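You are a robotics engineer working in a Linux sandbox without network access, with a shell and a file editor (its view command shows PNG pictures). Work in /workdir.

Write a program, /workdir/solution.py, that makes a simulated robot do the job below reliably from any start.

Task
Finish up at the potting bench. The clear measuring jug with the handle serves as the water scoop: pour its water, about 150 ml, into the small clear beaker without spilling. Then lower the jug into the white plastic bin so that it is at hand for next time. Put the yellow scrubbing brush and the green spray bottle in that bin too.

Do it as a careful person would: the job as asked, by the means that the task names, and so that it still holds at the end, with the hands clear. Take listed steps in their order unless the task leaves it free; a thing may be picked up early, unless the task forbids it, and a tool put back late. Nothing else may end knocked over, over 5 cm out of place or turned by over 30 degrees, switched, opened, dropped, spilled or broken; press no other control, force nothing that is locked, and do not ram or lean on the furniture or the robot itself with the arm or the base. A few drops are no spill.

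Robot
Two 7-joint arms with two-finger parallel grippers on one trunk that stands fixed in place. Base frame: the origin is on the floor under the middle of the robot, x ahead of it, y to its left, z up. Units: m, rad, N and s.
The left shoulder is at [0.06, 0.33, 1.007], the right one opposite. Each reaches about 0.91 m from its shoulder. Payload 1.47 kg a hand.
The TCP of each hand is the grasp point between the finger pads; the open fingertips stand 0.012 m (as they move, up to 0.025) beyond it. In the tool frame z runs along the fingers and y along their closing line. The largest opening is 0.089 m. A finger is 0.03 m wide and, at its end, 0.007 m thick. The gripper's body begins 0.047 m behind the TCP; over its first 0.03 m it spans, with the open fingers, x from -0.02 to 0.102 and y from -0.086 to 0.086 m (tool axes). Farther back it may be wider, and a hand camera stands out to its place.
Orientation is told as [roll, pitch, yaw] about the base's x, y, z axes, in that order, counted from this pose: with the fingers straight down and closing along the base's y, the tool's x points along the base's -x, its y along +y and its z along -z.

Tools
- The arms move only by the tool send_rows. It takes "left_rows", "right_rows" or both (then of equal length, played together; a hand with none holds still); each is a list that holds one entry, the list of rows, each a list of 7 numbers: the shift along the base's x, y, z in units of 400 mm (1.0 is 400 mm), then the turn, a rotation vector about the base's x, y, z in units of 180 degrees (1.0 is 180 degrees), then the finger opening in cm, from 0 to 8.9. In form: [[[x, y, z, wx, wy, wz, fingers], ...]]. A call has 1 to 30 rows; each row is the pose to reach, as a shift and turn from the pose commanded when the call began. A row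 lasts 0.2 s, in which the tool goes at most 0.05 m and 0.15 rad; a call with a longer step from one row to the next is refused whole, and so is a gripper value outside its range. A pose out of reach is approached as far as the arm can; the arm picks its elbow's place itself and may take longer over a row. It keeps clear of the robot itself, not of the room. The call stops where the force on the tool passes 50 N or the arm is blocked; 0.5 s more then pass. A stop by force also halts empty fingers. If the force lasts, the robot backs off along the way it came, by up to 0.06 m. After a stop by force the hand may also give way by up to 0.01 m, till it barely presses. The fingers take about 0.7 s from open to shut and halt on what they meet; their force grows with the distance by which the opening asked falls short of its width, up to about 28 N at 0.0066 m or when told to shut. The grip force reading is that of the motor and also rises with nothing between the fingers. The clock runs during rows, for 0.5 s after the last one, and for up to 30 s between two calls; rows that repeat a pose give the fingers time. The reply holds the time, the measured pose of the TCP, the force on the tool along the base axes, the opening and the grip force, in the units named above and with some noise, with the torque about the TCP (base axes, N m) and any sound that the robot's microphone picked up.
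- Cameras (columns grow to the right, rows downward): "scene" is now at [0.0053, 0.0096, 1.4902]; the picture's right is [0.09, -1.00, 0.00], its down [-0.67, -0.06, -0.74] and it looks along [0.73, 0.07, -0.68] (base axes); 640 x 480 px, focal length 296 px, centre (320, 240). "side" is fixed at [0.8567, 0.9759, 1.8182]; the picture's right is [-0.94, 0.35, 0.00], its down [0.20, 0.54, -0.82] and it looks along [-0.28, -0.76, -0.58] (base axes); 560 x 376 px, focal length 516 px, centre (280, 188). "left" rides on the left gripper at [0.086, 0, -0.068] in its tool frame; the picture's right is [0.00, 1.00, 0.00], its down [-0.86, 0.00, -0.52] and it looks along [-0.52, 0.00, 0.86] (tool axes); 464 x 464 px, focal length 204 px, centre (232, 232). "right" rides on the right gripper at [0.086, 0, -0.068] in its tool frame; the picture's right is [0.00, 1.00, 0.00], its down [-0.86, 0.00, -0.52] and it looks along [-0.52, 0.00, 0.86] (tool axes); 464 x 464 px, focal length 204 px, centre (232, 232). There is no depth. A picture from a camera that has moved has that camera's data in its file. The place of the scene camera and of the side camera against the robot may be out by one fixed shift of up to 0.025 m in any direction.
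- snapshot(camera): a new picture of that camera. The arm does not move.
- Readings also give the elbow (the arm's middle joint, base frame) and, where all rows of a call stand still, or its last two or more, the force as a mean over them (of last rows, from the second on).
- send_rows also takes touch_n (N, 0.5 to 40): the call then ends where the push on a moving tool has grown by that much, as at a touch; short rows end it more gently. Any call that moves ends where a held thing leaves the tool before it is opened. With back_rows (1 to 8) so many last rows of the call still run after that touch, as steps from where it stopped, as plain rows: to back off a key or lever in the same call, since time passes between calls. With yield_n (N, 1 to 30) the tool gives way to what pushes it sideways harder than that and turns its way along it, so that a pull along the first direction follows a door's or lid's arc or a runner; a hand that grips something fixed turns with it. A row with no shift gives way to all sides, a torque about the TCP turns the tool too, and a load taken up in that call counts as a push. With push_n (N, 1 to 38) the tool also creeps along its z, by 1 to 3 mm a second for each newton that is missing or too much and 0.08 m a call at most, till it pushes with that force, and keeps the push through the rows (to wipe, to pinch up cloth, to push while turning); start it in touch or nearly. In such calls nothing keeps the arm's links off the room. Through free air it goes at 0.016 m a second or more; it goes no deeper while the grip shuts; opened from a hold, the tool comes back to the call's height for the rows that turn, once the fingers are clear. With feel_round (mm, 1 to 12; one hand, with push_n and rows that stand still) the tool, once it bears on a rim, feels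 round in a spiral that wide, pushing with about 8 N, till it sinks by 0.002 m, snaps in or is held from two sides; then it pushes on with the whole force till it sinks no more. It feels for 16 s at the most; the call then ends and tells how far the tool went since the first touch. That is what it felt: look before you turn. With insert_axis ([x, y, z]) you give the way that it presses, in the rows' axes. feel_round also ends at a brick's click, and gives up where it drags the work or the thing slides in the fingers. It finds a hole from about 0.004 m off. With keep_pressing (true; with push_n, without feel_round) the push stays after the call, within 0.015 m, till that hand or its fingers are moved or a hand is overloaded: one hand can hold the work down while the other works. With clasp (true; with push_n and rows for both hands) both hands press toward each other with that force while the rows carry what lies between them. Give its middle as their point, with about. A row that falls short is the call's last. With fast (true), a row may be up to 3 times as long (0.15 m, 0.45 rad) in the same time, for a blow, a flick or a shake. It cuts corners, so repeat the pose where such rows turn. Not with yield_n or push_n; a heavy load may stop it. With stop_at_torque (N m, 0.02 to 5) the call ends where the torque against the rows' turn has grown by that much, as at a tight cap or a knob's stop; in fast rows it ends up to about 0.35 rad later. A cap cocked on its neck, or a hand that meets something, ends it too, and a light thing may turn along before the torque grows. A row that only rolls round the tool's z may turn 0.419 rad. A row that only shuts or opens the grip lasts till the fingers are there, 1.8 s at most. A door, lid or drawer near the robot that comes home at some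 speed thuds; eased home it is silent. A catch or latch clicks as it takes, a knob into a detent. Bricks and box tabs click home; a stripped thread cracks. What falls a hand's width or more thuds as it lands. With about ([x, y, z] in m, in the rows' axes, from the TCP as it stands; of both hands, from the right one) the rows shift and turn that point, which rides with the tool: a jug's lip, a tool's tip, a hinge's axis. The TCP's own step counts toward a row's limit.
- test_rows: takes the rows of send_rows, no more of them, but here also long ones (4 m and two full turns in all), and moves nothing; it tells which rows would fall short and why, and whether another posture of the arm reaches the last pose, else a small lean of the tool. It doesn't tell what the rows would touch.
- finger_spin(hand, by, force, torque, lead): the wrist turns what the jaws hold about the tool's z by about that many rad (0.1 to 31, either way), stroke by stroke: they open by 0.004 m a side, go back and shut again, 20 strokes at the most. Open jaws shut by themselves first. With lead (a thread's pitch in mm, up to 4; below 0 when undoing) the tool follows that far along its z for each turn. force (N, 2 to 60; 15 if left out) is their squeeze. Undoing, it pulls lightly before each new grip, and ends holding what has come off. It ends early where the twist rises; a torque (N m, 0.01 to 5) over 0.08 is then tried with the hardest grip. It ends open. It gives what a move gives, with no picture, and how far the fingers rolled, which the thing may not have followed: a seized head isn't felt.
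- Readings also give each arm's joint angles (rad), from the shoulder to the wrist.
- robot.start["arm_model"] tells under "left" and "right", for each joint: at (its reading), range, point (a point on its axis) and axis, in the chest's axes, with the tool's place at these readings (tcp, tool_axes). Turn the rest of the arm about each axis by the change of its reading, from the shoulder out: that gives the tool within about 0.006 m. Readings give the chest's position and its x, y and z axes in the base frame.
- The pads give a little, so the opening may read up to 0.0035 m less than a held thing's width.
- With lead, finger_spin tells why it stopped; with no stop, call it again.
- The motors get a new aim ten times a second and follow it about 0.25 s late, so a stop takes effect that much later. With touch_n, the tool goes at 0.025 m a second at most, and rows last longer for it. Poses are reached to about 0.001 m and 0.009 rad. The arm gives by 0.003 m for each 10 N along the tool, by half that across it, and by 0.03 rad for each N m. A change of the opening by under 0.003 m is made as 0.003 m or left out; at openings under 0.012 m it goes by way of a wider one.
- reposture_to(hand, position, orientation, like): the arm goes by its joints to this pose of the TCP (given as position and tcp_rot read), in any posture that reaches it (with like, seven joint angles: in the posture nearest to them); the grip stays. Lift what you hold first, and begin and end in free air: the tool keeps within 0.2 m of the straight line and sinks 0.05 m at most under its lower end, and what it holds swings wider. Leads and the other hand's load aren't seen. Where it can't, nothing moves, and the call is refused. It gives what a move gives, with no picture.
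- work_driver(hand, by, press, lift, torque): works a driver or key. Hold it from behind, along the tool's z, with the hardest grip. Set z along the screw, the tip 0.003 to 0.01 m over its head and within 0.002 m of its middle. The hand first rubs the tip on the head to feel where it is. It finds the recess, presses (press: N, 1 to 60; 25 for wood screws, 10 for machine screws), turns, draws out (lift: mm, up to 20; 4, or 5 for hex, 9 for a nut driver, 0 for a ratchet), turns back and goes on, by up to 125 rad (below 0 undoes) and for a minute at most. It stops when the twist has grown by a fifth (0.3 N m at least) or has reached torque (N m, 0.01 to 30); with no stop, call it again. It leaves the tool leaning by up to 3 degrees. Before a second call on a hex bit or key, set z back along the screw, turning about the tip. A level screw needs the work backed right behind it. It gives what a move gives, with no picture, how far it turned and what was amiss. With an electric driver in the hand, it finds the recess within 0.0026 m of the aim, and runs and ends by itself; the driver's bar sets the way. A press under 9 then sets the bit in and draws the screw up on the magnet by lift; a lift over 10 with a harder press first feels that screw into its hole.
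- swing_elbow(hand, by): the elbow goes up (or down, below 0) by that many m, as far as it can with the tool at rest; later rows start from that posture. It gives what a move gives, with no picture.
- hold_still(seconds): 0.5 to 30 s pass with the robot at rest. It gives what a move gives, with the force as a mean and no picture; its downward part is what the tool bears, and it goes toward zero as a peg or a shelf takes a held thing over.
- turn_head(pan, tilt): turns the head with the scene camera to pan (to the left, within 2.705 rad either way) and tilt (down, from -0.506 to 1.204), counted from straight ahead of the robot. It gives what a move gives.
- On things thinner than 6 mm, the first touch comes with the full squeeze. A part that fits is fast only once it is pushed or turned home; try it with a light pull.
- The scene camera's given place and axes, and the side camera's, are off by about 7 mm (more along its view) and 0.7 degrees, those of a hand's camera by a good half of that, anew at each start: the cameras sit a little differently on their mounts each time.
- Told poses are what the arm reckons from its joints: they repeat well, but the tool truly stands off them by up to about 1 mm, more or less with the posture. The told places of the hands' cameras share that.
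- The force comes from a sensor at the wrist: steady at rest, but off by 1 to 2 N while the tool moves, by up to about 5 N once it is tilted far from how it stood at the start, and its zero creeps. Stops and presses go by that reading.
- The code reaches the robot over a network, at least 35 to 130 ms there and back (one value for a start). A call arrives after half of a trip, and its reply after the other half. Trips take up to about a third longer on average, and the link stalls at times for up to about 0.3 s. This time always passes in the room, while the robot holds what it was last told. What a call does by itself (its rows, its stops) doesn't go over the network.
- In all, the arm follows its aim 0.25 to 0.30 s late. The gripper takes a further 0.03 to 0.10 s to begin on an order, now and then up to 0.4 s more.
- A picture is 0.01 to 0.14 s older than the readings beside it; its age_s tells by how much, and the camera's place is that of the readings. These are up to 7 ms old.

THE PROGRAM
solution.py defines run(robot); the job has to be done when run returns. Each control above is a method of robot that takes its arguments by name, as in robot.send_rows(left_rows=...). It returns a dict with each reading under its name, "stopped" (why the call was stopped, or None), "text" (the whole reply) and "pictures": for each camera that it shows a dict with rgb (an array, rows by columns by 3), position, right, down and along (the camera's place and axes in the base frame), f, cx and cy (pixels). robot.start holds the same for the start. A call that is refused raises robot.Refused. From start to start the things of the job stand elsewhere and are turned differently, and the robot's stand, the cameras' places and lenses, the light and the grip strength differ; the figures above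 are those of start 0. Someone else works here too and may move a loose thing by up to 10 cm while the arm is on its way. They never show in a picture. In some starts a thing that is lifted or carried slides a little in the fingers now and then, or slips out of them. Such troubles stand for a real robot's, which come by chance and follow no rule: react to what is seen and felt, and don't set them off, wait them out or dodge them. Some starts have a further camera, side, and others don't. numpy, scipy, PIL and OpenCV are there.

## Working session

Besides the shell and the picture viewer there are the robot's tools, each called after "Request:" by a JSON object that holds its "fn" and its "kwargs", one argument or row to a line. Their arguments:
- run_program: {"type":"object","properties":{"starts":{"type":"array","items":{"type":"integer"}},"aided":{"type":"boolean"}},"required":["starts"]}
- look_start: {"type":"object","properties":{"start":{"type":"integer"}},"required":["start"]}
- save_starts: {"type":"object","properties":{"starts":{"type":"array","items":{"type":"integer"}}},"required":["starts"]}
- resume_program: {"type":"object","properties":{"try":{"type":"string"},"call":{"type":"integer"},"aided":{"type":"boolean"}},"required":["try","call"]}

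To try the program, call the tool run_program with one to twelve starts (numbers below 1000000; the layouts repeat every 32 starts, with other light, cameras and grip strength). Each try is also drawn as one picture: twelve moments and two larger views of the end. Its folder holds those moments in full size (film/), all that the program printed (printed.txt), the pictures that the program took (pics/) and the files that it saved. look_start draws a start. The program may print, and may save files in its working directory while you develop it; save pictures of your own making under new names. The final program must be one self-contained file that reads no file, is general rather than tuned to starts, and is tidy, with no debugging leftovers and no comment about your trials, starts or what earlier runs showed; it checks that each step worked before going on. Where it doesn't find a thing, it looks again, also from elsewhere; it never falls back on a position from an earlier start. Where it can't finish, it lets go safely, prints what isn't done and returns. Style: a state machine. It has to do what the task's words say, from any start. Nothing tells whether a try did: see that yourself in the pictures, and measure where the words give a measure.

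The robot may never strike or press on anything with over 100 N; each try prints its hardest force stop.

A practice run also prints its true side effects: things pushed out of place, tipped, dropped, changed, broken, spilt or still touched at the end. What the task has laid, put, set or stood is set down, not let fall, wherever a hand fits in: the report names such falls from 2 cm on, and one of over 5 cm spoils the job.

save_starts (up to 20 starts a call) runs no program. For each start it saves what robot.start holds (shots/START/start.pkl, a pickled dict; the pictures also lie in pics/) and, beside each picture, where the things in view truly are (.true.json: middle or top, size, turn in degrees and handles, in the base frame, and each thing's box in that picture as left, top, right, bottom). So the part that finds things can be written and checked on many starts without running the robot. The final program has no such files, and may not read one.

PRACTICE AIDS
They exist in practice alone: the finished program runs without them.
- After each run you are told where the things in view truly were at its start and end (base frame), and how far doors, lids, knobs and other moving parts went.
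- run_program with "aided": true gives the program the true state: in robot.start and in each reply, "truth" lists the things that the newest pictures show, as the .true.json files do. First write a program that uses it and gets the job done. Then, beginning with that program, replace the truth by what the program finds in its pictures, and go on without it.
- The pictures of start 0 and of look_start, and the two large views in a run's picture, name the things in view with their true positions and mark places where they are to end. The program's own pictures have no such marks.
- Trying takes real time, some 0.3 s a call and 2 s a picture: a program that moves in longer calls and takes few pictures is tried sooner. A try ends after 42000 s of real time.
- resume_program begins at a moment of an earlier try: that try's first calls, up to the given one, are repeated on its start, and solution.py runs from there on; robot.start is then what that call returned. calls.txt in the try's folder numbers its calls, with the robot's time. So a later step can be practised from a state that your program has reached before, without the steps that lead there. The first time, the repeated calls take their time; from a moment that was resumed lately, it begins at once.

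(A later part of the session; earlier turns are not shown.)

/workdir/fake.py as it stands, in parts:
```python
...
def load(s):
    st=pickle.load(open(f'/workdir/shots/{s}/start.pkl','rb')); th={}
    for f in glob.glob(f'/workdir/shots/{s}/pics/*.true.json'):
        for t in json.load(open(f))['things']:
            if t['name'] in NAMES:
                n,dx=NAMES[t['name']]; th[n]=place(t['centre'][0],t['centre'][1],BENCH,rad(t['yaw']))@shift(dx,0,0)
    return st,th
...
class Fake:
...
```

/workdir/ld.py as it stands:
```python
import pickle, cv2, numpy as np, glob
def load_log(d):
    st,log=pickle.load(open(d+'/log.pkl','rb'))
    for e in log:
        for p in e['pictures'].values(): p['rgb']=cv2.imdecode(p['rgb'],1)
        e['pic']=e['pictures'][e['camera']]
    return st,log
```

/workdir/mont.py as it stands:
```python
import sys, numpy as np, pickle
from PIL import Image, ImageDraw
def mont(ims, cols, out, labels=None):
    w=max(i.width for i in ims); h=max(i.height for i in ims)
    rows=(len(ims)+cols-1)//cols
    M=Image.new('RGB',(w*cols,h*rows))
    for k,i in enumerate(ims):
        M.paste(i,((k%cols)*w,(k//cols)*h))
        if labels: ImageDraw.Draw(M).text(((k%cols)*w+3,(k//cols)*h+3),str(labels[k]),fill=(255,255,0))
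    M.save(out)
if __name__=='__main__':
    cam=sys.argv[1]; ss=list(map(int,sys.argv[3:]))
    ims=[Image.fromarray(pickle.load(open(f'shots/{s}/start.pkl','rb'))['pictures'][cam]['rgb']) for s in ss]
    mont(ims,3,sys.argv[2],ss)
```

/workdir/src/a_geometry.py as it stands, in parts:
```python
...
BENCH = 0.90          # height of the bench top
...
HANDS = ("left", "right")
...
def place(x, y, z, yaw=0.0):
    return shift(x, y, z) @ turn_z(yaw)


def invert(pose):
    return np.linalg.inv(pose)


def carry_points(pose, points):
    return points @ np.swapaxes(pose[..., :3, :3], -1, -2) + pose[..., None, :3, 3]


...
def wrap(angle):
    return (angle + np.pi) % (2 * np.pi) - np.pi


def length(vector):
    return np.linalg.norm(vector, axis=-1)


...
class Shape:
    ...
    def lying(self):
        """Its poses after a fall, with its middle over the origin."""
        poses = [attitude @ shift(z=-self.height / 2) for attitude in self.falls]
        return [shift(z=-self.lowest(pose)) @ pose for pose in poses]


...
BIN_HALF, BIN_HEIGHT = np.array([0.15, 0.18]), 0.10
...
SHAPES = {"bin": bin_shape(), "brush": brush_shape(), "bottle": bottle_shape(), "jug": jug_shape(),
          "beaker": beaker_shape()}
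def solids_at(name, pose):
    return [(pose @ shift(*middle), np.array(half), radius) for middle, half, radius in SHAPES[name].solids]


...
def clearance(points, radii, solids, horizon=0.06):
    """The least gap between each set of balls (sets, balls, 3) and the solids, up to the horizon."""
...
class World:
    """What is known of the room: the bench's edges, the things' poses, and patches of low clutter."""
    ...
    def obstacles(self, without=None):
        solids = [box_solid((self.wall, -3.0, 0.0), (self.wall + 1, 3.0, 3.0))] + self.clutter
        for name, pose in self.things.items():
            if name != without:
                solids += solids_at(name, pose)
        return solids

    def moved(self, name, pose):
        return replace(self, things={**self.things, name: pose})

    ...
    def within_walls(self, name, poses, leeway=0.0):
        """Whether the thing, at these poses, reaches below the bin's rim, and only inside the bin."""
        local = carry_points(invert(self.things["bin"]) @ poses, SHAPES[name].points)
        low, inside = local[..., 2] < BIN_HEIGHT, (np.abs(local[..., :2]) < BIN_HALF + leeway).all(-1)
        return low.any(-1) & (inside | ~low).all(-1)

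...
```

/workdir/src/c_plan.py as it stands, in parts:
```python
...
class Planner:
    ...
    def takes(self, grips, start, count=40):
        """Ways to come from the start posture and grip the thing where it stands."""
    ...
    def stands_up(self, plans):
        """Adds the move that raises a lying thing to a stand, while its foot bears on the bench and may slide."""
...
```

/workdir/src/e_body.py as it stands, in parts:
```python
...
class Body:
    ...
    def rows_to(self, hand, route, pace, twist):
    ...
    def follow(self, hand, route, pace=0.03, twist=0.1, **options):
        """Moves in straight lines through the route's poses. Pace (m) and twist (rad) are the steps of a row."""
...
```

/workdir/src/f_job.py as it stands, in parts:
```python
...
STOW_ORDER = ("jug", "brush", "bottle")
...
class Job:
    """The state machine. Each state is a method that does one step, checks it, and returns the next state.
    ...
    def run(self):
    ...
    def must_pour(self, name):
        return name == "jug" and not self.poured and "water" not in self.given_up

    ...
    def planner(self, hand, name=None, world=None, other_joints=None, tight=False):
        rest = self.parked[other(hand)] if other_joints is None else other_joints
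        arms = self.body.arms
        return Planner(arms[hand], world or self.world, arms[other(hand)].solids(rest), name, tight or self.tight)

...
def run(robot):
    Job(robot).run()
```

```bash
cd /workdir && sed -n 140,316p src/a_geometry.py; sed -n 1,60p src/b_arm.py
```

```text
def hull_points(parts, count):
    """Points spread over a body that is made of convex parts."""
    between = [(part[:, None] * share + part[None] * (1 - share)).reshape(-1, 3)
               for part in parts for share in (0.25, 0.5)]
    return thin_out(np.vstack(between), count)


@dataclass
class Shape:
    """A kind of thing. Its frame stands in the middle of its foot, z up."""
    label: str
    height: float
    solids: list                                  # for clearance: (middle, half sizes, corner radius)
    points: np.ndarray = None                     # for clearance when it is carried
    parts: list = field(default_factory=list)     # what it looks like: (colour, corners of a convex part)
    falls: list = field(default_factory=list)     # the attitudes in which it may lie after a fall

    @property
    def middle(self):
        return np.array([[0, 0, self.height / 2]])

    def lowest(self, poses):
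        return (poses[..., 2, :3] @ self.points.T).min(-1) + poses[..., 2, 3]

    def lying(self):
        """Its poses after a fall, with its middle over the origin."""
        poses = [attitude @ shift(z=-self.height / 2) for attitude in self.falls]
        return [shift(z=-self.lowest(pose)) @ pose for pose in poses]


JUG_HEIGHT, JUG_RIM, JUG_FOOT = 0.145, 0.0593, 0.0495
JUG_LIP = np.array([-0.0715, 0.0, 0.143])
BEAKER_HEIGHT, BEAKER_RIM = 0.095, 0.0345
BIN_HALF, BIN_HEIGHT = np.array([0.15, 0.18]), 0.10


def jug_rim():
    """The rim, from the lip round to the lip. The handle is at +x."""
    angle = rad(np.linspace(138, 0, 24))
    spout = [JUG_LIP, (-0.0703, 0.005, 0.143), (-0.0660, 0.0125, 0.1435), (-0.056, 0.0255, 0.1445)]
    half = np.vstack([spout, np.c_[JUG_RIM * np.cos(angle), JUG_RIM * np.sin(angle), np.full(24, JUG_HEIGHT)]])
    return np.vstack([half, half[-2::-1] * (1, -1, 1)])


JUG_HANDLE = np.array([(0.059, 0, 0.131), (0.082, 0, 0.131), (0.092, 0, 0.126), (0.096, 0, 0.115), (0.093, 0, 0.026)])


def jug_shape():
    wall = [ring(z, JUG_FOOT + (JUG_RIM - JUG_FOOT) * z / JUG_HEIGHT) for z in (0, 0.035, 0.07, 0.105)]
    points = np.vstack(wall + [line(jug_rim(), 0.02), line(JUG_HANDLE + (0.005, 0, 0), 0.02)])
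    solids = [((0, 0, 0.0725), (0.06, 0.06, 0.0725), 0.06), ((0.015, 0, 0.08), (0.087, 0.012, 0.065), 0.005)]
    falls = [turn_x(side * rad(86)) @ turn_z(-side * rad(26)) for side in (-1, 1)]
    return Shape("jug", JUG_HEIGHT, solids, points, [], falls)


def brush_shape():
    half = [(-0.0815, 0.012), (-0.074, 0.023), (0.038, 0.0315), (0.058, 0.024), (0.0815, 0.004)]
    block = np.array([(x, side * y, z) for x, y in half for side in (-1, 1) for z in (0.022, 0.036)])
    bar = [(-0.066, 0, 0.040), (-0.062, 0, 0.060), (-0.048, 0, 0.072), (0.030, 0, 0.072), (0.046, 0, 0.060),
           (0.054, 0, 0.040)]
    parts = [block] + [rod(a, b, 0.012) for a, b in zip(bar, bar[1:])]
    points = hull_points([np.vstack([block, block * (0.97, 0.95, 0)])] + parts[1:], 70)
    solids = [((0, 0, 0.018), (0.082, 0.032, 0.018), 0.015), ((-0.008, 0, 0.06), (0.072, 0.012, 0.024), 0.01)]
    return Shape("brush", 0.084, solids, points, [("yellow", part) for part in parts], turn_x(rad([-110, 110])))


def bottle_shape():
    """The nozzle and the trigger are at -x."""
    body = np.vstack([ring(0, 0.038, 0.023), ring(0.008, 0.041, 0.026), ring(0.06, 0.041, 0.026)])
    shoulder = np.vstack([ring(0.07, 0.041, 0.026), ring(0.085, 0.037, 0.024), ring(0.13, 0.0135)])
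    neck = np.vstack([ring(0.13, 0.0135), ring(0.152, 0.0135)])
    collar = np.vstack([ring(0.152, 0.0165), ring(0.172, 0.0165), ring(0.186, 0.013)])
    trigger = prism([(-0.034, 0.194), (-0.042, 0.194), (-0.047, 0.168), (-0.045, 0.149), (-0.04, 0.149)], 0.0045)
    nozzle = prism([(-0.057, 0.204), (-0.057, 0.221), (-0.044, 0.221), (-0.044, 0.204)], 0.0085)
    head = prism([(-0.043, 0.224), (0.022, 0.222), (0.033, 0.214), (0.036, 0.187), (-0.015, 0.19),
                  (-0.043, 0.198)], 0.012)
    tail = prism([(0.033, 0.214), (0.041, 0.179), (0.036, 0.177), (0.02, 0.187)], 0.012)
    parts = [("printed", body), ("green", shoulder), ("green", neck), ("orange", collar), ("orange", trigger),
             ("orange", nozzle), ("white", head), ("white", tail)]
    solids = [((0, 0, 0.05), (0.042, 0.027, 0.05), 0.022), ((0, 0, 0.125), (0.028, 0.02, 0.025), 0.018),
              ((-0.0075, 0, 0.187), (0.05, 0.016, 0.038), 0.005)]
    points = hull_points([part for _, part in parts], 70)
    return Shape("spray bottle", 0.225, solids, points, parts, turn_x(rad([-95, 95])))


def bin_shape():
    (a, b), h = BIN_HALF, BIN_HEIGHT / 2
    walls = [((side * (a - 0.003), 0, h), (0.003, b, h), 0.0) for side in (-1, 1)]
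    walls += [((0, side * (b - 0.003), h), (a, 0.003, h), 0.0) for side in (-1, 1)]
    edges = [line([(a, b, z), (-a, b, z), (-a, -b, z), (a, -b, z), (a, b, z)], 0.04) for z in (0, BIN_HEIGHT)]
    return Shape("bin", BIN_HEIGHT, walls, np.vstack(edges), [("white", np.vstack(edges))])


def beaker_shape():
    points = np.vstack([ring(0, BEAKER_RIM), ring(BEAKER_HEIGHT, BEAKER_RIM)])
    solids = [((0, 0, BEAKER_HEIGHT / 2), (0.037, 0.037, BEAKER_HEIGHT / 2), 0.037)]
    return Shape("beaker", BEAKER_HEIGHT, solids, points)


SHAPES = {"bin": bin_shape(), "brush": brush_shape(), "bottle": bottle_shape(), "jug": jug_shape(),
          "beaker": beaker_shape()}


def solids_at(name, pose):
    return [(pose @ shift(*middle), np.array(half), radius) for middle, half, radius in SHAPES[name].solids]


def box_solid(low, high):
    low, high = np.array(low, float), np.array(high, float)
    return shift(*(low + high) / 2), (high - low) / 2, 0.0


def post_solid(middle, radius, half_height):
    return shift(*middle), np.array([radius, radius, half_height]), radius


def clearance(points, radii, solids, horizon=0.06):
    """The least gap between each set of balls (sets, balls, 3) and the solids, up to the horizon."""
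    least = np.full(len(points), horizon, np.float32)
    points = points.astype(np.float32)
    middle = (points.max(1) + points.min(1)) / 2
    spread = length(points.max(1) - middle) + np.max(radii)

    def distance(at, pose, half, radius):
        local = np.abs((at - pose[:3, 3].astype(np.float32)) @ pose[:3, :3].astype(np.float32))
        x, y = local[..., 0] - np.float32(half[0] - radius), local[..., 1] - np.float32(half[1] - radius)
        side = np.hypot(np.maximum(x, 0), np.maximum(y, 0)) + np.minimum(np.maximum(x, y), 0) - np.float32(radius)
        top = local[..., 2] - np.float32(half[2])
        return np.hypot(np.maximum(side, 0), np.maximum(top, 0)) + np.minimum(np.maximum(side, top), 0)

    for solid in solids:
        near = distance(middle, *solid) - spread < least
        if near.any():
            least[near] = np.minimum(least[near], (distance(points[near], *solid) - radii).min(1))
    return least


@dataclass
class World:
    """What is known of the room: the bench's edges, the things' poses, and patches of low clutter."""
    front: float
    right_end: float
    things: dict
    clutter: list

    @property
    def wall(self):
        return self.front + BENCH_DEPTH

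    def bench(self):
        return box_solid((self.front, self.right_end, 0.0), (self.wall, 3.0, BENCH))

    def obstacles(self, without=None):
        solids = [box_solid((self.wall, -3.0, 0.0), (self.wall + 1, 3.0, 3.0))] + self.clutter
        for name, pose in self.things.items():
            if name != without:
                solids += solids_at(name, pose)
        return solids

    def moved(self, name, pose):
        return replace(self, things={**self.things, name: pose})

    def without(self, name):
        return replace(self, things={other: pose for other, pose in self.things.items() if other != name})

    def within_walls(self, name, poses, leeway=0.0):
        """Whether the thing, at these poses, reaches below the bin's rim, and only inside the bin."""
        local = carry_points(invert(self.things["bin"]) @ poses, SHAPES[name].points)
        low, inside = local[..., 2] < BIN_HEIGHT, (np.abs(local[..., :2]) < BIN_HALF + leeway).all(-1)
        return low.any(-1) & (inside | ~low).all(-1)

    def in_bin(self, name):
        return name in self.things and bool(self.within_walls(name, self.things[name], 0.012))


# ---------------------------------------------------------------- the arm

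def finger_tip(opening):
    """How far the fingers reach beyond the TCP."""
    return 0.026 - 1.7 * opening ** 2


def hand_balls(opening):
    """Balls (x, y, z, radius in the tool frame) that cover the fingers and the gripper's body."""
    y = opening / 2
    balls = [(x, side * (y + 0.005), z, 0.006) for side in (-1, 1) for x in (-0.01, 0.01)
             for z in finger_tip(opening) - np.array([0.004, 0.021, 0.038])]
    for side in (-1, 1):
        balls += [(0, side * (y + 0.014), -0.04, 0.016), (0, side * (y + 0.026), -0.064, 0.017),
                  (0, side * 0.035, -0.09, 0.033)]
    return np.array(balls)


HALF_OPEN, WIDE_OPEN = 0.056, 0.089
HAND_BALLS = hand_balls(HALF_OPEN)
WRIST_BALLS = np.array([(0.086, 0, -0.07, 0.025), (0.06, 0, -0.105, 0.018), (-0.043, 0, -0.11, 0.022),
                        (0, 0, -0.125, 0.052), (0, 0, -0.165, 0.05), (0, 0, -0.205, 0.05), (0, 0, -0.25, 0.06)])
FOREARM = np.array([0.0, 0.075, 0.15, 0.225, 0.3])     # balls on the forearm, counted from the wrist
LINK_RADII = np.r_[WRIST_BALLS[:, 3], 0.065, 0.062, 0.058, 0.055, 0.06, 0.085]
ELBOW_REACH = 0.14                                     # of its housing, which stands out to the side


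class Arm:
    """The kinematics of one arm. Joint angles come in batches (count, 7)."""

    def __init__(self, start, hand):
        model, chest = start["arm_model"][hand], np.array(start["chest position"])
        self.hand = hand
        self.outward = 1.0 if hand == "left" else -1.0
        self.zero = np.array(model["at"])
        self.points = np.array(model["point"]) + chest
        self.axes = np.array(model["axis"]) / length(np.array(model["axis"]))[:, None]
        self.tool = shift(*(np.array(model["tcp"]) + chest))
        self.tool[:3, :3] = Rotation.from_matrix(np.array(model["tool_axes"]).T).as_matrix()
        self.cross = [np.cross(np.eye(3), axis) for axis in self.axes]
        self.shoulder = self.points[0]
        self.forearm_sign = np.sign((self.points[3] - self.points[4]) @ self.axes[4])
        # The limits keep the elbow from locking straight and the hand from folding onto the arm.
        self.low, self.high = np.array(model["range"]).T
        self.low[[3, 5]] = 0.55, -1.3
        self.high[[3, 5]] = 2.95, 2.75

    def forward(self, joints):
        """The tool's pose, and each joint's point and axis."""
        spin, move = np.tile(np.eye(3), (len(joints), 1, 1)), np.zeros((len(joints), 3))
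        points, axes = np.empty((2, len(joints), 7, 3))
        angles = (joints - self.zero)[:, :, None, None]
        for i, cross in enumerate(self.cross):
            points[:, i], axes[:, i] = spin @ self.points[i] + move, spin @ self.axes[i]
            spin = spin @ (np.eye(3) + np.sin(angles[:, i]) * cross + (1 - np.cos(angles[:, i])) * (cross @ cross))
            move = points[:, i] - spin @ self.points[i]
        tool = shift(*move.T)
        tool[:, :3, :3] = spin
        return tool @ self.tool, points, axes
```

```bash
cd /workdir && cat src/z_resume.py src/z_drop.py src/z_record.py; cat fake.py
```

```text
_recorded = run
def run(robot):
    import pickle, glob
    d, at, name = open('/workdir/resume.txt').read().split(); d = '/workdir/runs/' + d
    hits = [pickle.load(open(d + '/calls.pkl', 'rb'))[int(at) - 1]]
    first, log = pickle.load(open(d + '/log.pkl', 'rb')); print('resumed', d)
    now = dict(robot.start)
    class R:
        start = first; Refused = robot.Refused
        def __getattr__(s, n): return getattr(robot, n)
    def begin(self):
        self.body.readings.update(now); self.body.call('hold_still', seconds=0.5)
        self.body.fingers = {hand: self.body.width(hand) for hand in HANDS}
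        self.world = World(**hits[0]['world'])
        for c, v in log[-1]['cams'].items(): vars(self.eyes.cameras[c]).update(v)
        self.times_emptied, self.water_out = 1, 1.5
        e = hits[0]['errand']
        self.stowed = set(STOW_ORDER[:STOW_ORDER.index(name)]); self.errands_begun[name] = 1
        self.world = self.world.without(name)
        if e:
            self.body.set_fingers(e['hand'], 0.056); self.draw_back(e['hand'], UP)
        return self.survey
    Job.begin = begin
    _recorded(R())


import inspect
DROP = {"jug", "brush", "bottle"}
_follow = Body.follow
def follow(self, hand, route, **k):
    frame = inspect.stack(0)[1]
    job = frame.frame.f_locals.get('self'); e = getattr(job, 'errand', None)
    if frame.function == 'bring' and e.name in DROP and not job.must_pour(e.name) and e.spot is None and len(route) == 4:
        DROP.discard(e.name)
        rng = np.random.default_rng(int(abs(self.joints(hand)).sum() * 1000))
        poses = self.rows_to(hand, route, 0.025, 0.1)
        _follow(self, hand, poses[:rng.integers(2, max(3, int(0.7 * len(poses))))])
        print('drop', e.name, np.round(self.tool(hand)[:3, 3], 2), self.readings['time_s'])
        self.set_fingers(hand, 0.089 if e.name == 'bottle' else e.grip.opening); self.set_fingers(hand, 0.0)
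        raise Trouble('let go for practice')
    return _follow(self, hand, route, **k)
Body.follow = follow


_run = run
def run(robot):
    import pickle, inspect, time
    log=[]; calls=[]; fits=[]
    def state():
        e=job.errand
        return dict(errand=e and dict(name=e.name,hand=e.hand,hold=e.hold,grip=e.grip.tool,seen=e.seen,goal=e.goal,pour=e.pour and dict(vars(e.pour))),world=job.world and dict(vars(job.world)))
    class Spy:
        start=robot.start; Refused=robot.Refused
        def __getattr__(s,n):
            f=getattr(robot,n)
            def g(**k):
                tags=[fr.function for fr in inspect.stack(0)[1:10]]; t0=time.time()
                try: r=f(**k)
                except robot.Refused as why:
                    print('refused',len(calls),n,str(why)[:90]); raise
                calls.append(dict(name=n,args=k,tags=tags,reply={a:b for a,b in r.items() if a not in('pictures',)},wall=(t0,time.time()),**state()))
                if n=='snapshot':
                    pics={c:{**p,'rgb':cv2.imencode('.png',p['rgb'])[1]} for c,p in r['pictures'].items()}
                    log.append(dict(call=len(calls),tags=tags,camera=k['camera'],pictures=pics,truth=r.get('truth'),readings={a:b for a,b in job.body.readings.items() if a not in('pictures','truth','text','arm_model')},
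                        cams=job.world and {c:dict(vars(v)) for c,v in job.eyes.cameras.items()},**state()))
                return r
            return g
    shows,slide=Finder.shows,Finder.slide
    def shows2(s,pose,*a):
        if inspect.stack(0)[1].function!='slide': fits.append(dict(call=len(calls),kind=inspect.stack(0)[1].function,name=s.name,pose=pose,q=s.quality(pose),views=len(s.sights)))
        return shows(s,pose,*a)
    def slide2(s,tool,seen,catches):
        D=slide(s,tool,seen,catches)
        fits.append(dict(call=len(calls),kind='hold',name=s.name,pose=tool@D@invert(job.errand.hold),slide=D,q=s.quality(tool@D@invert(seen)),views=len(s.sights))); return D
    Finder.shows,Finder.slide=shows2,slide2
    job=Job(Spy())
    try: job.run()
    finally:
        pickle.dump((robot.start,log),open('log.pkl','wb')); pickle.dump(calls,open('calls.pkl','wb')); pickle.dump(fits,open('fits.pkl','wb'))
"""Offline stand-in: kinematics + perfect eyes + injected troubles. usage: fake.py TROUBLE_LEVEL seeds..."""
import sys, pickle, json, glob, time, traceback
exec(open('/workdir/solution.py').read().split('_run = run')[0])
NAMES={'measuring jug':('jug',-0.015),'lab beaker':('beaker',0.002),'linen basket':('bin',0),'bench brush':('brush',0),'plant mister':('bottle',0.0075)}
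def load(s):
    st=pickle.load(open(f'/workdir/shots/{s}/start.pkl','rb')); th={}
    for f in glob.glob(f'/workdir/shots/{s}/pics/*.true.json'):
        for t in json.load(open(f))['things']:
            if t['name'] in NAMES:
                n,dx=NAMES[t['name']]; th[n]=place(t['centre'][0],t['centre'][1],BENCH,rad(t['yaw']))@shift(dx,0,0)
    return st,th
FRONT=pickle.load(open('/workdir/v/front.pkl','rb'))
class Fake:
    class Refused(Exception): pass
    def __init__(s,seed,level):
        s.start,s.th=load(seed%32); s.front=FRONT[seed%32]; s.rng=np.random.default_rng(seed); s.level=level
        s.arms={h:Arm(s.start,h) for h in HANDS}; s.q={h:np.array(s.start[h+'_joint angles']) for h in HANDS}
        s.w={h:0.0888 for h in HANDS}; s.held=None; s.water=1.5; s.ev=[]; s.n=0; s.rows=0; s.pics=0; s.min_gap=(1,'')
        s.budget={'slide':3,'slip':1,'move':1}
    def tool(s,h): return s.arms[h].forward(s.q[h][None])[0][0]
    def world(s): return World(s.front,-0.65,dict(s.th),[])
    def floor(s,n): return BENCH+BIN_FLOOR*s.world().within_walls(n,s.th[n],0.01)
    def reply(s,stopped=None):
        r={'stopped':stopped,'time_s':0}; s.n+=1
        for h in HANDS:
            T=s.tool(h); f=0
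            if s.held and s.held[1]==h:
                n=s.held[0]; f=-{'jug':1.7+s.water,'brush':1.5,'bottle':5}[n]+5000*max(0,s.floor(n)-SHAPES[n].lowest(s.th[n]))
            r.update({h+'_position':T[:3,3],h+'_tcp_rot':Rotation.from_matrix((T@invert(FINGERS_DOWN))[:3,:3]).as_euler('xyz'),h+'_joint angles':s.q[h].copy(),h+'_width':s.w[h],h+'_mean force':[0,0,f]})
        return r
    def turn_head(s,**k): return s.reply()
    def hold_still(s,**k): return s.reply()
    def snapshot(s,camera): s.pics+=1; return {'pictures':{camera:None},'stopped':None}
    def reposture_to(s,hand,position,orientation,like):
        if s.rng.random()<0.03*s.level: raise s.Refused('no way')
        s.q[hand]=np.array(like); return s.reply()
    def chance(s,kind,p):
        if s.budget[kind]>0 and s.rng.random()<p*s.level: s.budget[kind]-=1; return True
    def free(s,n,P):
        w=s.world(); pts=carry_points(P,SHAPES[n].points)
        return clearance(pts[None],0.0,w.obstacles(without=n))[0]>0.004 and pts[:,0].min()>s.front
    def drop(s,n):
        P=s.th[n]; c=carry_points(P,SHAPES[n].middle)[0]; lie=s.rng.random()<0.6 and not (n=='jug' and s.water>0)
        for k in range(500):
            Q=place(*(c[:2]+s.rng.normal(0,0.01+0.0005*k,2)),BENCH,s.rng.uniform(-3.14,3.14) if lie else yaw_of(P))
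            if lie: Q=Q@SHAPES[n].lying()[s.rng.integers(2)]
            if s.free(n,Q) and (s.world().within_walls(n,Q) or not s.world().within_walls(n,Q,0.06)): break
        s.th[n]=Q; s.ev.append(f'SLIP {n}{" lying" if lie else ""}{" in bin" if s.world().in_bin(n) else ""}')
    def send_rows(s,left_rows=None,right_rows=None,touch_n=None):
        h='left' if left_rows else 'right'; rows=np.array((left_rows or right_rows)[0]); T0=s.tool(h); arm=s.arms[h]
        assert 1<=len(rows)<=30; steps=np.diff(np.vstack([np.zeros(6),rows[:,:6]]),axis=0)
        if length(steps[:,:3]).max()*0.4>0.05 or length(steps[:,3:]).max()*np.pi>0.19: s.ev.append('LONG ROW'); raise s.Refused('long row')
        for row in rows:
            s.rows+=1; T=advance(T0,row[:3]*0.4,row[3:6]*np.pi)
            for _ in range(3): s.q[h]=np.clip(s.q[h]+np.clip(arm.correction(s.q[h][None],T[None])[0][0],-0.4,0.4),*np.array(s.start['arm_model'][h]['range']).T)
            T=s.tool(h); f=row[6]/100
            if s.held and s.held[1]==h:
                n,_,hold=s.held
                if f>s.w[h]:
                    s.held=None; s.w[h]=f; gap=SHAPES[n].lowest(s.th[n])-s.floor(n)
                    if gap>0.003: s.ev.append(f'FALL {n} {gap:.3f}')
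                    P=s.th[n]
                    if not has_fallen(P): s.th[n]=place(P[0,3],P[1,3],s.floor(n),yaw_of(P))
                    continue
                s.th[n]=T@invert(hold); low=SHAPES[n].lowest(s.th[n])-s.floor(n)
                if n=='jug' and tilt_of(s.th[n])>rad(80) and s.water and not has_fallen(s.picked):
                    s.water=0; off=length((carry_points(s.th[n],JUG_LIP[None])[0]-s.th['beaker'][:3,3])[:2])
                    if off>0.03: s.ev.append(f'SPILL {off:.3f}')
                if low>0.02 and s.chance('slide',0.004):
                    d=min(low,s.rng.choice([0.005,0.008,0.02])); s.held=(n,h,shift(*s.picked[2,:3]*d)@hold@turn_y(s.rng.normal(0,0.06 if n=='jug' else 0.02))); s.th[n]=T@invert(s.held[2]); s.ev.append(f'slide {n} {d:.3f}')
                if low>0.02 and tilt_of(s.th[n])<rad(25) and s.chance('slip',0.005):
                    s.held=None; s.w[h]=0; s.drop(n); return s.reply('the held thing left the tool')
                if touch_n and low<0: return s.reply('touch')
            else:
                s.w[h]=f
                if f==0:
                    for n,gs in (('jug',jug_grips()+pouring_grips()),('brush',brush_grips()),("bottle",bottle_grips()+raising_grips())):
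                        for g in gs:
                            if not s.held and not has_moved(s.th[n]@g.tool,T,0.008,0.1): s.held=(n,h,invert(s.th[n])@T); s.w[h]=g.width; s.picked=s.th[n]; s.ev+=[('head' if g.width<0.03 else 'collar')+h[0]+str(np.round(s.th[n][:2,3],2))]*(n=='bottle')
            if s.chance('move',0.002):
                n=s.rng.choice(list(s.th)); w=s.world()
                if not (s.held and s.held[0]==n) and (n=='bin' or not w.in_bin(n)) and length(s.th[n][:3,3]-T[:3,3])>0.16 and not (n=='beaker' and tilt_of(s.th['jug'])>rad(50)):
                    inside=[m for m in s.th if m!='bin' and w.in_bin(m)] if n=='bin' else []
                    for _ in range(30):
                        a=s.rng.uniform(0,6.3); D=shift(0.08*np.cos(a),0.08*np.sin(a))
                        pts=carry_points(D@s.th[n],SHAPES[n].points); o=w
                        for m in inside: o=o.without(m)
                        if clearance(pts[None],0.0,o.obstacles(without=n))[0]>0.02 and pts[:,0].min()>s.front and not(s.held and s.held[0] in inside):
                            for m in [n]+inside: s.th[m]=D@s.th[m]
                            s.ev.append(f'move {n}'); break
        return s.reply()
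class Eyes:
    def __init__(s,body): s.body=body
    def look(s,*names): return [s.body.picture(n) for n in names or range(3)]
    def with_clutter(s,world): return world
    def get_bearings(s,views): return replace(R.world(),clutter=[box_solid((R.front+0.15,0.5,0.9),(R.front+0.45,0.75,0.94))])
class Finder:
    def __init__(s,name,views,world,look=None): s.name=name
    def near(s,pose): return R.th[s.name]
    def around(s,pose): return R.th[s.name] if length((pose-R.th[s.name])[:2,3])<0.14 and has_fallen(pose)==has_fallen(R.th[s.name]) else None
    def anywhere(s,may_lie,unless=None): return R.th[s.name]
    def as_seen(s,tool,hold): return hold
    def slide(s,tool,seen,catches): return invert(R.held[2])@seen if R.held and has_moved(seen,R.held[2],0.003,0.03) else np.eye(4)
import io, contextlib
for seed in map(int,sys.argv[2:]):
    R=Fake(seed,float(sys.argv[1])); t0=time.time(); out=io.StringIO(); job=Job(R); costs=[]
    def spar(name,ways,world,count=12,f=job.sparing):
        t=time.time(); r=f(name,ways,world,count)
        if count==12 and job.errand: costs.append(f'{r[1].cost[0]:.1f}/{r[0]:.0f}({time.time()-t:.0f}s)')
        return r
    job.sparing=spar
    with contextlib.redirect_stdout(out):
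        try: job.run()
        except Exception: print('CRASH',traceback.format_exc())
    w=R.world(); ok=all(w.in_bin(n) for n in STOW_ORDER) and R.water==0
    lines=[l.replace('Trouble in ','')[:70] if 'Trouble' in l else l for l in out.getvalue().splitlines() if not l.startswith('Done')]
    print(seed,'OK' if ok else 'FAIL',list(job.errands_begun.values()),['lying '+n for n in STOW_ORDER if has_fallen(R.th[n])],R.ev,*costs,f'calls {R.n} rows {R.rows} pics {R.pics} {time.time()-t0:.0f}s',*lines[:14],sep=' ',flush=True)
```

```bash
cd /workdir && export OMP_NUM_THREADS=1 && cat > mk_land.py <<'EOF'
"""Carry routes of each thing in the stand-in, with the world at that time -> v/routes_K.pkl"""
import sys
seeds=list(map(int,sys.argv[2:])); tag=sys.argv[1]; sys.argv=['x','0']
exec(open('/workdir/fake.py').read())
import inspect
out=[]
for seed in seeds:
    R=Fake(seed,0); job=Job(R); follow=job.body.follow
    def spy(hand,route,**k):
        fn=inspect.stack(0)[1].function; e=job.errand
        if fn in('bring','draw_in') and not job.must_pour(e.name):
            out.append(dict(seed=seed,name=e.name,fn=fn,world=dict(vars(job.world)),poses=np.array(job.body.rows_to(hand,route,k.get('pace',.03),k.get('twist',.1)))@invert(e.hold)))
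        return follow(hand,route,**k)
    job.body.follow=spy
    with contextlib.redirect_stdout(io.StringIO()): job.run()
pickle.dump(out,open(f'/workdir/v/routes_{tag}.pkl','wb'))
EOF
(timeout 570 python3 mk_land.py a $(seq 0 15) & timeout 570 python3 mk_land.py b $(seq 16 31); wait); ls -la v/routes_*; python3 -c "
import pickle; print([round(x,2) for x in (pickle.load(open('v/front.pkl','rb'))[k] for k in range(32))])"
```

```text
-rw-r--r-- 1 agent agent 371549 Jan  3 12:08 v/routes_a.pkl
-rw-r--r-- 1 agent agent 369879 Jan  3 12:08 v/routes_b.pkl
[0.34, 0.39, 0.34, 0.29, 0.39, 0.29, 0.34, 0.38, 0.34, 0.29, 0.34, 0.39, 0.34, 0.34, 0.34, 0.35, 0.34, 0.34, 0.34, 0.33, 0.3, 0.39, 0.29, 0.24, 0.29, 0.33, 0.33, 0.34, 0.38, 0.35, 0.35, 0.34]
```

```bash
cd /workdir && export OMP_NUM_THREADS=1 && cat > land.py <<'EOF'
"""Samples where a slipped thing may come to lie, outside the bin."""
from rv import *
ROUTES=[r for t in 'ab' for r in pickle.load(open(f'v/routes_{t}.pkl','rb'))]
class Rb:
    start=pickle.load(open('shots/0/start.pkl','rb'))
def new_job(world,name):
    job=Job(Rb()); job.world=world; job.times_emptied,job.water_out=1,1.5; job.stowed=set(STOW_ORDER[:STOW_ORDER.index(name)]); return job
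def landings(name,count,seed=0):
    rng=np.random.default_rng(seed); rows=[(r,P) for r in ROUTES if r['name']==name for P in r['poses']]; out=[]; inside=0
    while len(out)<count:
        r,P=rows[rng.integers(len(rows))]; w=World(**r['world']); l=(invert(w.things['bin'])@P)[:2,3]
        if (np.abs(l)<BIN_HALF-0.01).all(): inside+=1; continue
        for k in range(200):
            Q=place(0,0,BENCH,rng.uniform(-np.pi,np.pi))@SHAPES[name].lying()[rng.integers(2)]
            Q[:2,3]=P[:2,3]+0.03*Q[:2,2]+rng.normal(0,0.025+0.0005*k,2); pts=carry_points(Q,SHAPES[name].points)
            if clearance(pts[None],0.0,w.obstacles(without=name))[0]>0.002 and pts[:,0].min()>w.front and not w.within_walls(name,Q): out.append(w.moved(name,Q)); break
    return out,inside
if __name__=='__main__':
    name=sys.argv[1]; worlds,inside=landings(name,int(sys.argv[2])); bad=0; t0=time.time()
    if len(sys.argv)>3: exec(open(sys.argv[3]).read())
    job=new_job(worlds[0],name)
    for i,w in enumerate(worlds):
        job.world=w; ok=None
        for job.tight in (False,True):
            for hand in HANDS:
                p=job.planner(hand,name); takes=p.takes(job.grips['raise' if name=='bottle' else name],job.lookout[hand],8)
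                if len(takes) and (name!='bottle' or len(p.stands_up(takes))): ok=hand; break
            if ok: break
        if not ok:
            bad+=1; Q=w.things[name]; c=carry_points(Q,np.array([[0,0,{'bottle':0.157,'jug':0.13,'brush':0.04}[name]]]))[0]; d=np.array([c[0]-0.06,c[1]-0.33*np.sign(c[1])])
            print(i,'at',c[:2].round(2),'dist',length(d).round(2),'axis vs outward',round(np.degrees(wrap(np.arctan2(Q[1,2],Q[0,2])-np.arctan2(d[1],d[0])))),'to wall',round(w.wall-c[0],2),'to bin',clearance(c[None,None],0.0,solids_at('bin',w.things['bin']),0.3).round(2))
    print(name,'no way',bad,'of',len(worlds),'; into the bin',inside,round(time.time()-t0),'s')
EOF
(timeout 570 python3 land.py bottle 120 > v/l1.txt 2>&1 & (timeout 280 python3 land.py brush 100; timeout 280 python3 land.py jug 60) > v/l2.txt 2>&1; wait); cat v/l1.txt v/l2.txt
```

```text
0 at [0.84 0.15] dist 0.8 axis vs outward 37 to wall 0.11 to bin [0.18]
2 at [0.81 0.1 ] dist 0.78 axis vs outward -28 to wall 0.19 to bin [0.09]
3 at [0.75 0.26] dist 0.7 axis vs outward 54 to wall 0.14 to bin [0.3]
4 at [0.89 0.19] dist 0.84 axis vs outward -13 to wall 0.1 to bin [0.13]
5 at [0.78 0.32] dist 0.72 axis vs outward 22 to wall 0.16 to bin [0.3]
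7 at [0.85 0.26] dist 0.79 axis vs outward 56 to wall 0.09 to bin [0.25]
11 at [0.85 0.26] dist 0.79 axis vs outward -9 to wall 0.09 to bin [0.24]
12 at [0.84 0.26] dist 0.79 axis vs outward 69 to wall 0.15 to bin [0.3]
13 at [0.71 0.16] dist 0.68 axis vs outward -85 to wall 0.28 to bin [0.2]
15 at [0.89 0.17] dist 0.85 axis vs outward -74 to wall 0.05 to bin [0.08]
16 at [0.75 0.32] dist 0.69 axis vs outward 58 to wall 0.15 to bin [0.19]
21 at [0.84 0.37] dist 0.78 axis vs outward 21 to wall 0.11 to bin [0.28]
25 at [ 0.64 -0.  ] dist 0.67 axis vs outward -125 to wall 0.3 to bin [0.08]
27 at [0.75 0.33] dist 0.69 axis vs outward 41 to wall 0.09 to bin [0.21]
28 at [0.83 0.31] dist 0.77 axis vs outward -16 to wall 0.1 to bin [0.07]
29 at [0.85 0.27] dist 0.79 axis vs outward 57 to wall 0.09 to bin [0.18]
39 at [0.8 0.3] dist 0.74 axis vs outward 40 to wall 0.15 to bin [0.3]
40 at [0.77 0.22] dist 0.71 axis vs outward 40 to wall 0.18 to bin [0.16]
42 at [0.79 0.13] dist 0.76 axis vs outward 7 to wall 0.14 to bin [0.05]
52 at [0.89 0.44] dist 0.84 axis vs outward 76 to wall 0.05 to bin [0.3]
57 at [0.85 0.39] dist 0.8 axis vs outward 19 to wall 0.08 to bin [0.3]
59 at [0.77 0.39] dist 0.71 axis vs outward 16 to wall 0.17 to bin [0.3]
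61 at [0.77 0.32] dist 0.71 axis vs outward 53 to wall 0.16 to bin [0.2]
62 at [0.76 0.3 ] dist 0.7 axis vs outward 63 to wall 0.19 to bin [0.23]
69 at [0.76 0.24] dist 0.7 axis vs outward 53 to wall 0.19 to bin [0.3]
71 at [0.85 0.24] dist 0.79 axis vs outward 57 to wall 0.14 to bin [0.26]
73 at [0.76 0.1 ] dist 0.74 axis vs outward -25 to wall 0.18 to bin [0.22]
74 at [0.83 0.4 ] dist 0.77 axis vs outward 10 to wall 0.11 to bin [0.23]
77 at [0.79 0.16] dist 0.75 axis vs outward -23 to wall 0.16 to bin [0.07]
82 at [0.79 0.24] dist 0.74 axis vs outward 41 to wall 0.15 to bin [0.28]
85 at [0.87 0.33] dist 0.81 axis vs outward 37 to wall 0.11 to bin [0.28]
87 at [0.79 0.4 ] dist 0.73 axis vs outward 12 to wall 0.15 to bin [0.3]
90 at [0.87 0.28] dist 0.81 axis vs outward 47 to wall 0.13 to bin [0.22]
91 at [0.73 0.33] dist 0.67 axis vs outward 63 to wall 0.21 to bin [0.27]
94 at [0.79 0.23] dist 0.74 axis vs outward 41 to wall 0.2 to bin [0.22]
95 at [0.75 0.37] dist 0.69 axis vs outward 59 to wall 0.19 to bin [0.3]
100 at [0.57 0.04] dist 0.59 axis vs outward -82 to wall 0.32 to bin [0.07]
105 at [0.68 0.09] dist 0.66 axis vs outward 90 to wall 0.21 to bin [0.18]
106 at [0.86 0.09] dist 0.83 axis vs outward 3 to wall 0.09 to bin [0.08]
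107 at [0.8  0.05] dist 0.79 axis vs outward 35 to wall 0.14 to bin [0.14]
109 at [0.77 0.17] dist 0.73 axis vs outward 51 to wall 0.17 to bin [0.14]
114 at [0.76 0.25] dist 0.7 axis vs outward -35 to wall 0.18 to bin [0.19]
116 at [0.81 0.14] dist 0.77 axis vs outward 80 to wall 0.18 to bin [0.19]
bottle no way 43 of 120 ; into the bin 193 51 s
12 at [ 0.69 -0.36] dist 0.63 axis vs outward 50 to wall 0.3 to bin [0.08]
20 at [ 0.67 -0.34] dist 0.61 axis vs outward -96 to wall 0.33 to bin [0.06]
78 at [ 0.64 -0.27] dist 0.59 axis vs outward 3 to wall 0.29 to bin [0.16]
brush no way 3 of 100 ; into the bin 171 11 s
0 at [ 0.49 -0.02] dist 0.53 axis vs outward 152 to wall 0.45 to bin [0.15]
3 at [0.8 0.3] dist 0.75 axis vs outward 53 to wall 0.14 to bin [0.21]
4 at [ 0.61 -0.02] dist 0.63 axis vs outward -16 to wall 0.33 to bin [0.07]
11 at [0.44 0.09] dist 0.45 axis vs outward -138 to wall 0.51 to bin [0.12]
12 at [0.73 0.12] dist 0.7 axis vs outward 57 to wall 0.25 to bin [0.12]
18 at [0.77 0.13] dist 0.74 axis vs outward 27 to wall 0.21 to bin [0.08]
19 at [0.81 0.19] dist 0.76 axis vs outward 72 to wall 0.19 to bin [0.14]
20 at [0.52 0.08] dist 0.52 axis vs outward -2 to wall 0.41 to bin [0.16]
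24 at [ 0.4  -0.23] dist 0.35 axis vs outward -17 to wall 0.44 to bin [0.09]
26 at [ 0.44 -0.07] dist 0.46 axis vs outward -85 to wall 0.46 to bin [0.08]
27 at [ 0.64 -0.12] dist 0.62 axis vs outward -13 to wall 0.25 to bin [0.12]
30 at [0.64 0.1 ] dist 0.62 axis vs outward 65 to wall 0.3 to bin [0.14]
32 at [0.51 0.18] dist 0.47 axis vs outward 24 to wall 0.43 to bin [0.11]
33 at [0.79 0.2 ] dist 0.74 axis vs outward 16 to wall 0.16 to bin [0.11]
41 at [0.67 0.24] dist 0.61 axis vs outward -16 to wall 0.27 to bin [0.3]
42 at [0.72 0.22] dist 0.67 axis vs outward 48 to wall 0.26 to bin [0.17]
45 at [0.65 0.26] dist 0.6 axis vs outward 40 to wall 0.29 to bin [0.21]
47 at [ 0.68 -0.08] dist 0.67 axis vs outward -24 to wall 0.26 to bin [0.11]
49 at [0.74 0.16] dist 0.7 axis vs outward 43 to wall 0.21 to bin [0.25]
51 at [0.67 0.  ] dist 0.69 axis vs outward 5 to wall 0.22 to bin [0.09]
jug no way 20 of 60 ; into the bin 96 7 s
```

```bash
cd /workdir && ls runs | wc -l; for f in runs/*/printed.txt; do if grep -q "left the tool\|no longer in the fingers" $f; then echo "== $f"; grep -v "^   \|refused" $f | cut -c1-150 | head -8; fi; done | head -150
```

```text
184
== runs/011_start35/printed.txt
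0 s: begin
14 s: survey
14 s: choose
14 s: approach
33 s: take
44 s: bring_to_beaker
51 s: pour
82 s: bring
== runs/011_start38/printed.txt
0 s: begin
1 s: recover
1 s: survey
1 s: choose
1 s: approach
13 s: take
24 s: bring_to_beaker
32 s: pour
== runs/011_start40/printed.txt
0 s: begin
14 s: survey
14 s: choose
14 s: approach
32 s: take
43 s: bring_to_beaker
49 s: pour
80 s: bring
== runs/015_start1/printed.txt
Trouble in approach: the brush has been moved.
Trouble in bring: the right hand was stopped: stopped in row 5 (right hand): the held thing left the tool; the commanded pose is now the measured one.
Done: the water is in the beaker; the jug, the brush and the spray bottle are in the bin.
== runs/016_start16/printed.txt
Trouble in bring: the left hand was stopped: stopped in row 15 (left hand): the held thing left the tool; the commanded pose is now the measured one.
Not done: the spray bottle is not in the bin (no hand could take it there).
== runs/016_start31/printed.txt
Trouble in bring: the right hand was stopped: stopped in row 6 (right hand): the held thing left the tool; the commanded pose is now the measured one.
Not done: the brush is not in the bin (the brush was not found).
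Not done: the spray bottle is not in the bin (no hand could take it there).
== runs/017_start25/printed.txt
drop jug [0.49 0.07 1.17] 85.7
Trouble in bring: let go for practice.
Trouble in approach: the jug has been moved.
Trouble in approach: the jug has been moved.
drop brush [ 0.59 -0.31  1.11] 314.9
Trouble in bring: let go for practice.
drop bottle [0.64 0.28 1.2 ] 373.1
Trouble in bring: let go for practice.
== runs/017_start26/printed.txt
drop jug [ 0.34 -0.1   1.1 ] 87.4
Trouble in bring: let go for practice.
Trouble in draw_in: the right hand was stopped: stopped in row 3 (right hand): the held thing left the tool; the commanded pose is now the measured on
drop brush [ 0.6  -0.24  1.11] 183.1
Trouble in bring: let go for practice.
Trouble in take: the right hand was stopped: stopped in row 13 (right hand): the force on the tool changed by as much as was asked; the commanded pose
Trouble in take: the right hand was stopped: stopped in row 12 (right hand): the force on the tool changed by as much as was asked; the commanded pose
Trouble in take: the right hand was stopped: stopped in row 13 (right hand): the force on the tool changed by as much as was asked; the commanded pose
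== runs/022_start1/printed.txt
Trouble in bring: the right hand was stopped: stopped in row 4 (right hand): the held thing left the tool; the commanded pose is now the measured one.
Done: the water is in the beaker; the jug, the brush and the spray bottle are in the bin.
== runs/022_start16/printed.txt
Trouble in bring: the left hand was stopped: stopped in row 11 (left hand): the held thing left the tool; the commanded pose is now the measured one.
Not done: the spray bottle is not in the bin (no hand could take it there).
== runs/022_start27/printed.txt
Trouble in approach: the brush has been moved.
Trouble in bring: the right hand was stopped: stopped in row 6 (right hand): the held thing left the tool; the commanded pose is now the measured one.
Trouble in draw_in: the right hand was stopped: stopped in row 4 (right hand): the held thing left the tool; the commanded pose is now the measured on
Done: the water is in the beaker; the jug, the brush and the spray bottle are in the bin.
== runs/022_start35/printed.txt
Trouble in bring: the right hand was stopped: stopped in row 6 (right hand): the held thing left the tool; the commanded pose is now the measured one.
Done: the water is in the beaker; the jug, the brush and the spray bottle are in the bin.
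== runs/023_start74/printed.txt
Trouble in draw_in: the right hand was stopped: stopped in row 6 (right hand): the held thing left the tool; the commanded pose is now the measured on
Trouble in approach: the brush has been moved.
Not done: the water is not poured into the beaker (the job was broken off).
Not done: the jug is not in the bin (no hand could take it there).
== runs/024_start3200/printed.txt
Trouble in put_back: the right hand was stopped: stopped in row 1 (right hand): the held thing left the tool; the commanded pose is now the measured o
Done: the water is in the beaker; the jug, the brush and the spray bottle are in the bin.
== runs/024_start3201/printed.txt
Trouble in approach: the brush has been moved.
Trouble in bring: the right hand was stopped: stopped in row 4 (right hand): the held thing left the tool; the commanded pose is now the measured one.
Trouble in bring: the bin has been moved.
Done: the water is in the beaker; the jug, the brush and the spray bottle are in the bin.
== runs/024_start3210/printed.txt
Trouble in draw_in: the right hand was stopped: stopped in row 5 (right hand): the held thing left the tool; the commanded pose is now the measured on
Trouble in bring: the right hand was stopped: stopped in row 9 (right hand): the held thing left the tool; the commanded pose is now the measured one.
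Not done: the brush is not in the bin (the brush was not found).
== runs/031_start3226/printed.txt
Trouble in bring: the right hand was stopped: stopped in row 6 (right hand): the held thing left the tool; the commanded pose is now the measured one.
Trouble in draw_in: the right hand was stopped: stopped in row 5 (right hand): the held thing left the tool; the commanded pose is now the measured on
Done: the water is in the beaker; the jug, the brush and the spray bottle are in the bin.
== runs/031_start3230/printed.txt
Trouble in approach: the brush has been moved.
Trouble in bring: the left hand was stopped: stopped in row 13 (left hand): the held thing left the tool; the commanded pose is now the measured one.
Done: the water is in the beaker; the jug, the brush and the spray bottle are in the bin.
== runs/031_start3231/printed.txt
Trouble in bring: the right hand was stopped: stopped in row 6 (right hand): the force on the tool changed by as much as was asked; the commanded pose
Trouble in bring: the right hand was stopped: stopped in row 8 (right hand): the force on the tool changed by as much as was asked; the commanded pose
Trouble in bring: the right hand was stopped: stopped in row 6 (right hand): the force on the tool changed by as much as was asked; the commanded pose
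Trouble in bring: the bin has been moved.
Trouble in draw_in: the right hand was stopped: stopped in row 5 (right hand): the held thing left the tool; the commanded pose is now the measured on
Trouble in bring: the right hand was stopped: stopped in row 6 (right hand): the force on the tool changed by as much as was asked; the commanded pose
Trouble in bring: the bin has been moved.
Trouble in bring: the bin has been moved.
== runs/033_start3306/printed.txt
Trouble in bring_to_beaker: the left hand was stopped: stopped in row 8 (left hand): the held thing left the tool; the commanded pose is now the measu
Trouble in set_down: the left hand was stopped: stopped in row 16 (left hand): the force on the tool changed by as much as was asked; the commanded po
Not done: the spray bottle is not in the bin (no hand could take it there).
== runs/041_start3411/printed.txt
Trouble in bring: the left hand was stopped: stopped in row 12 (left hand): the held thing left the tool; the commanded pose is now the measured one.
Not done: the spray bottle is not in the bin (no hand could take it there).
```

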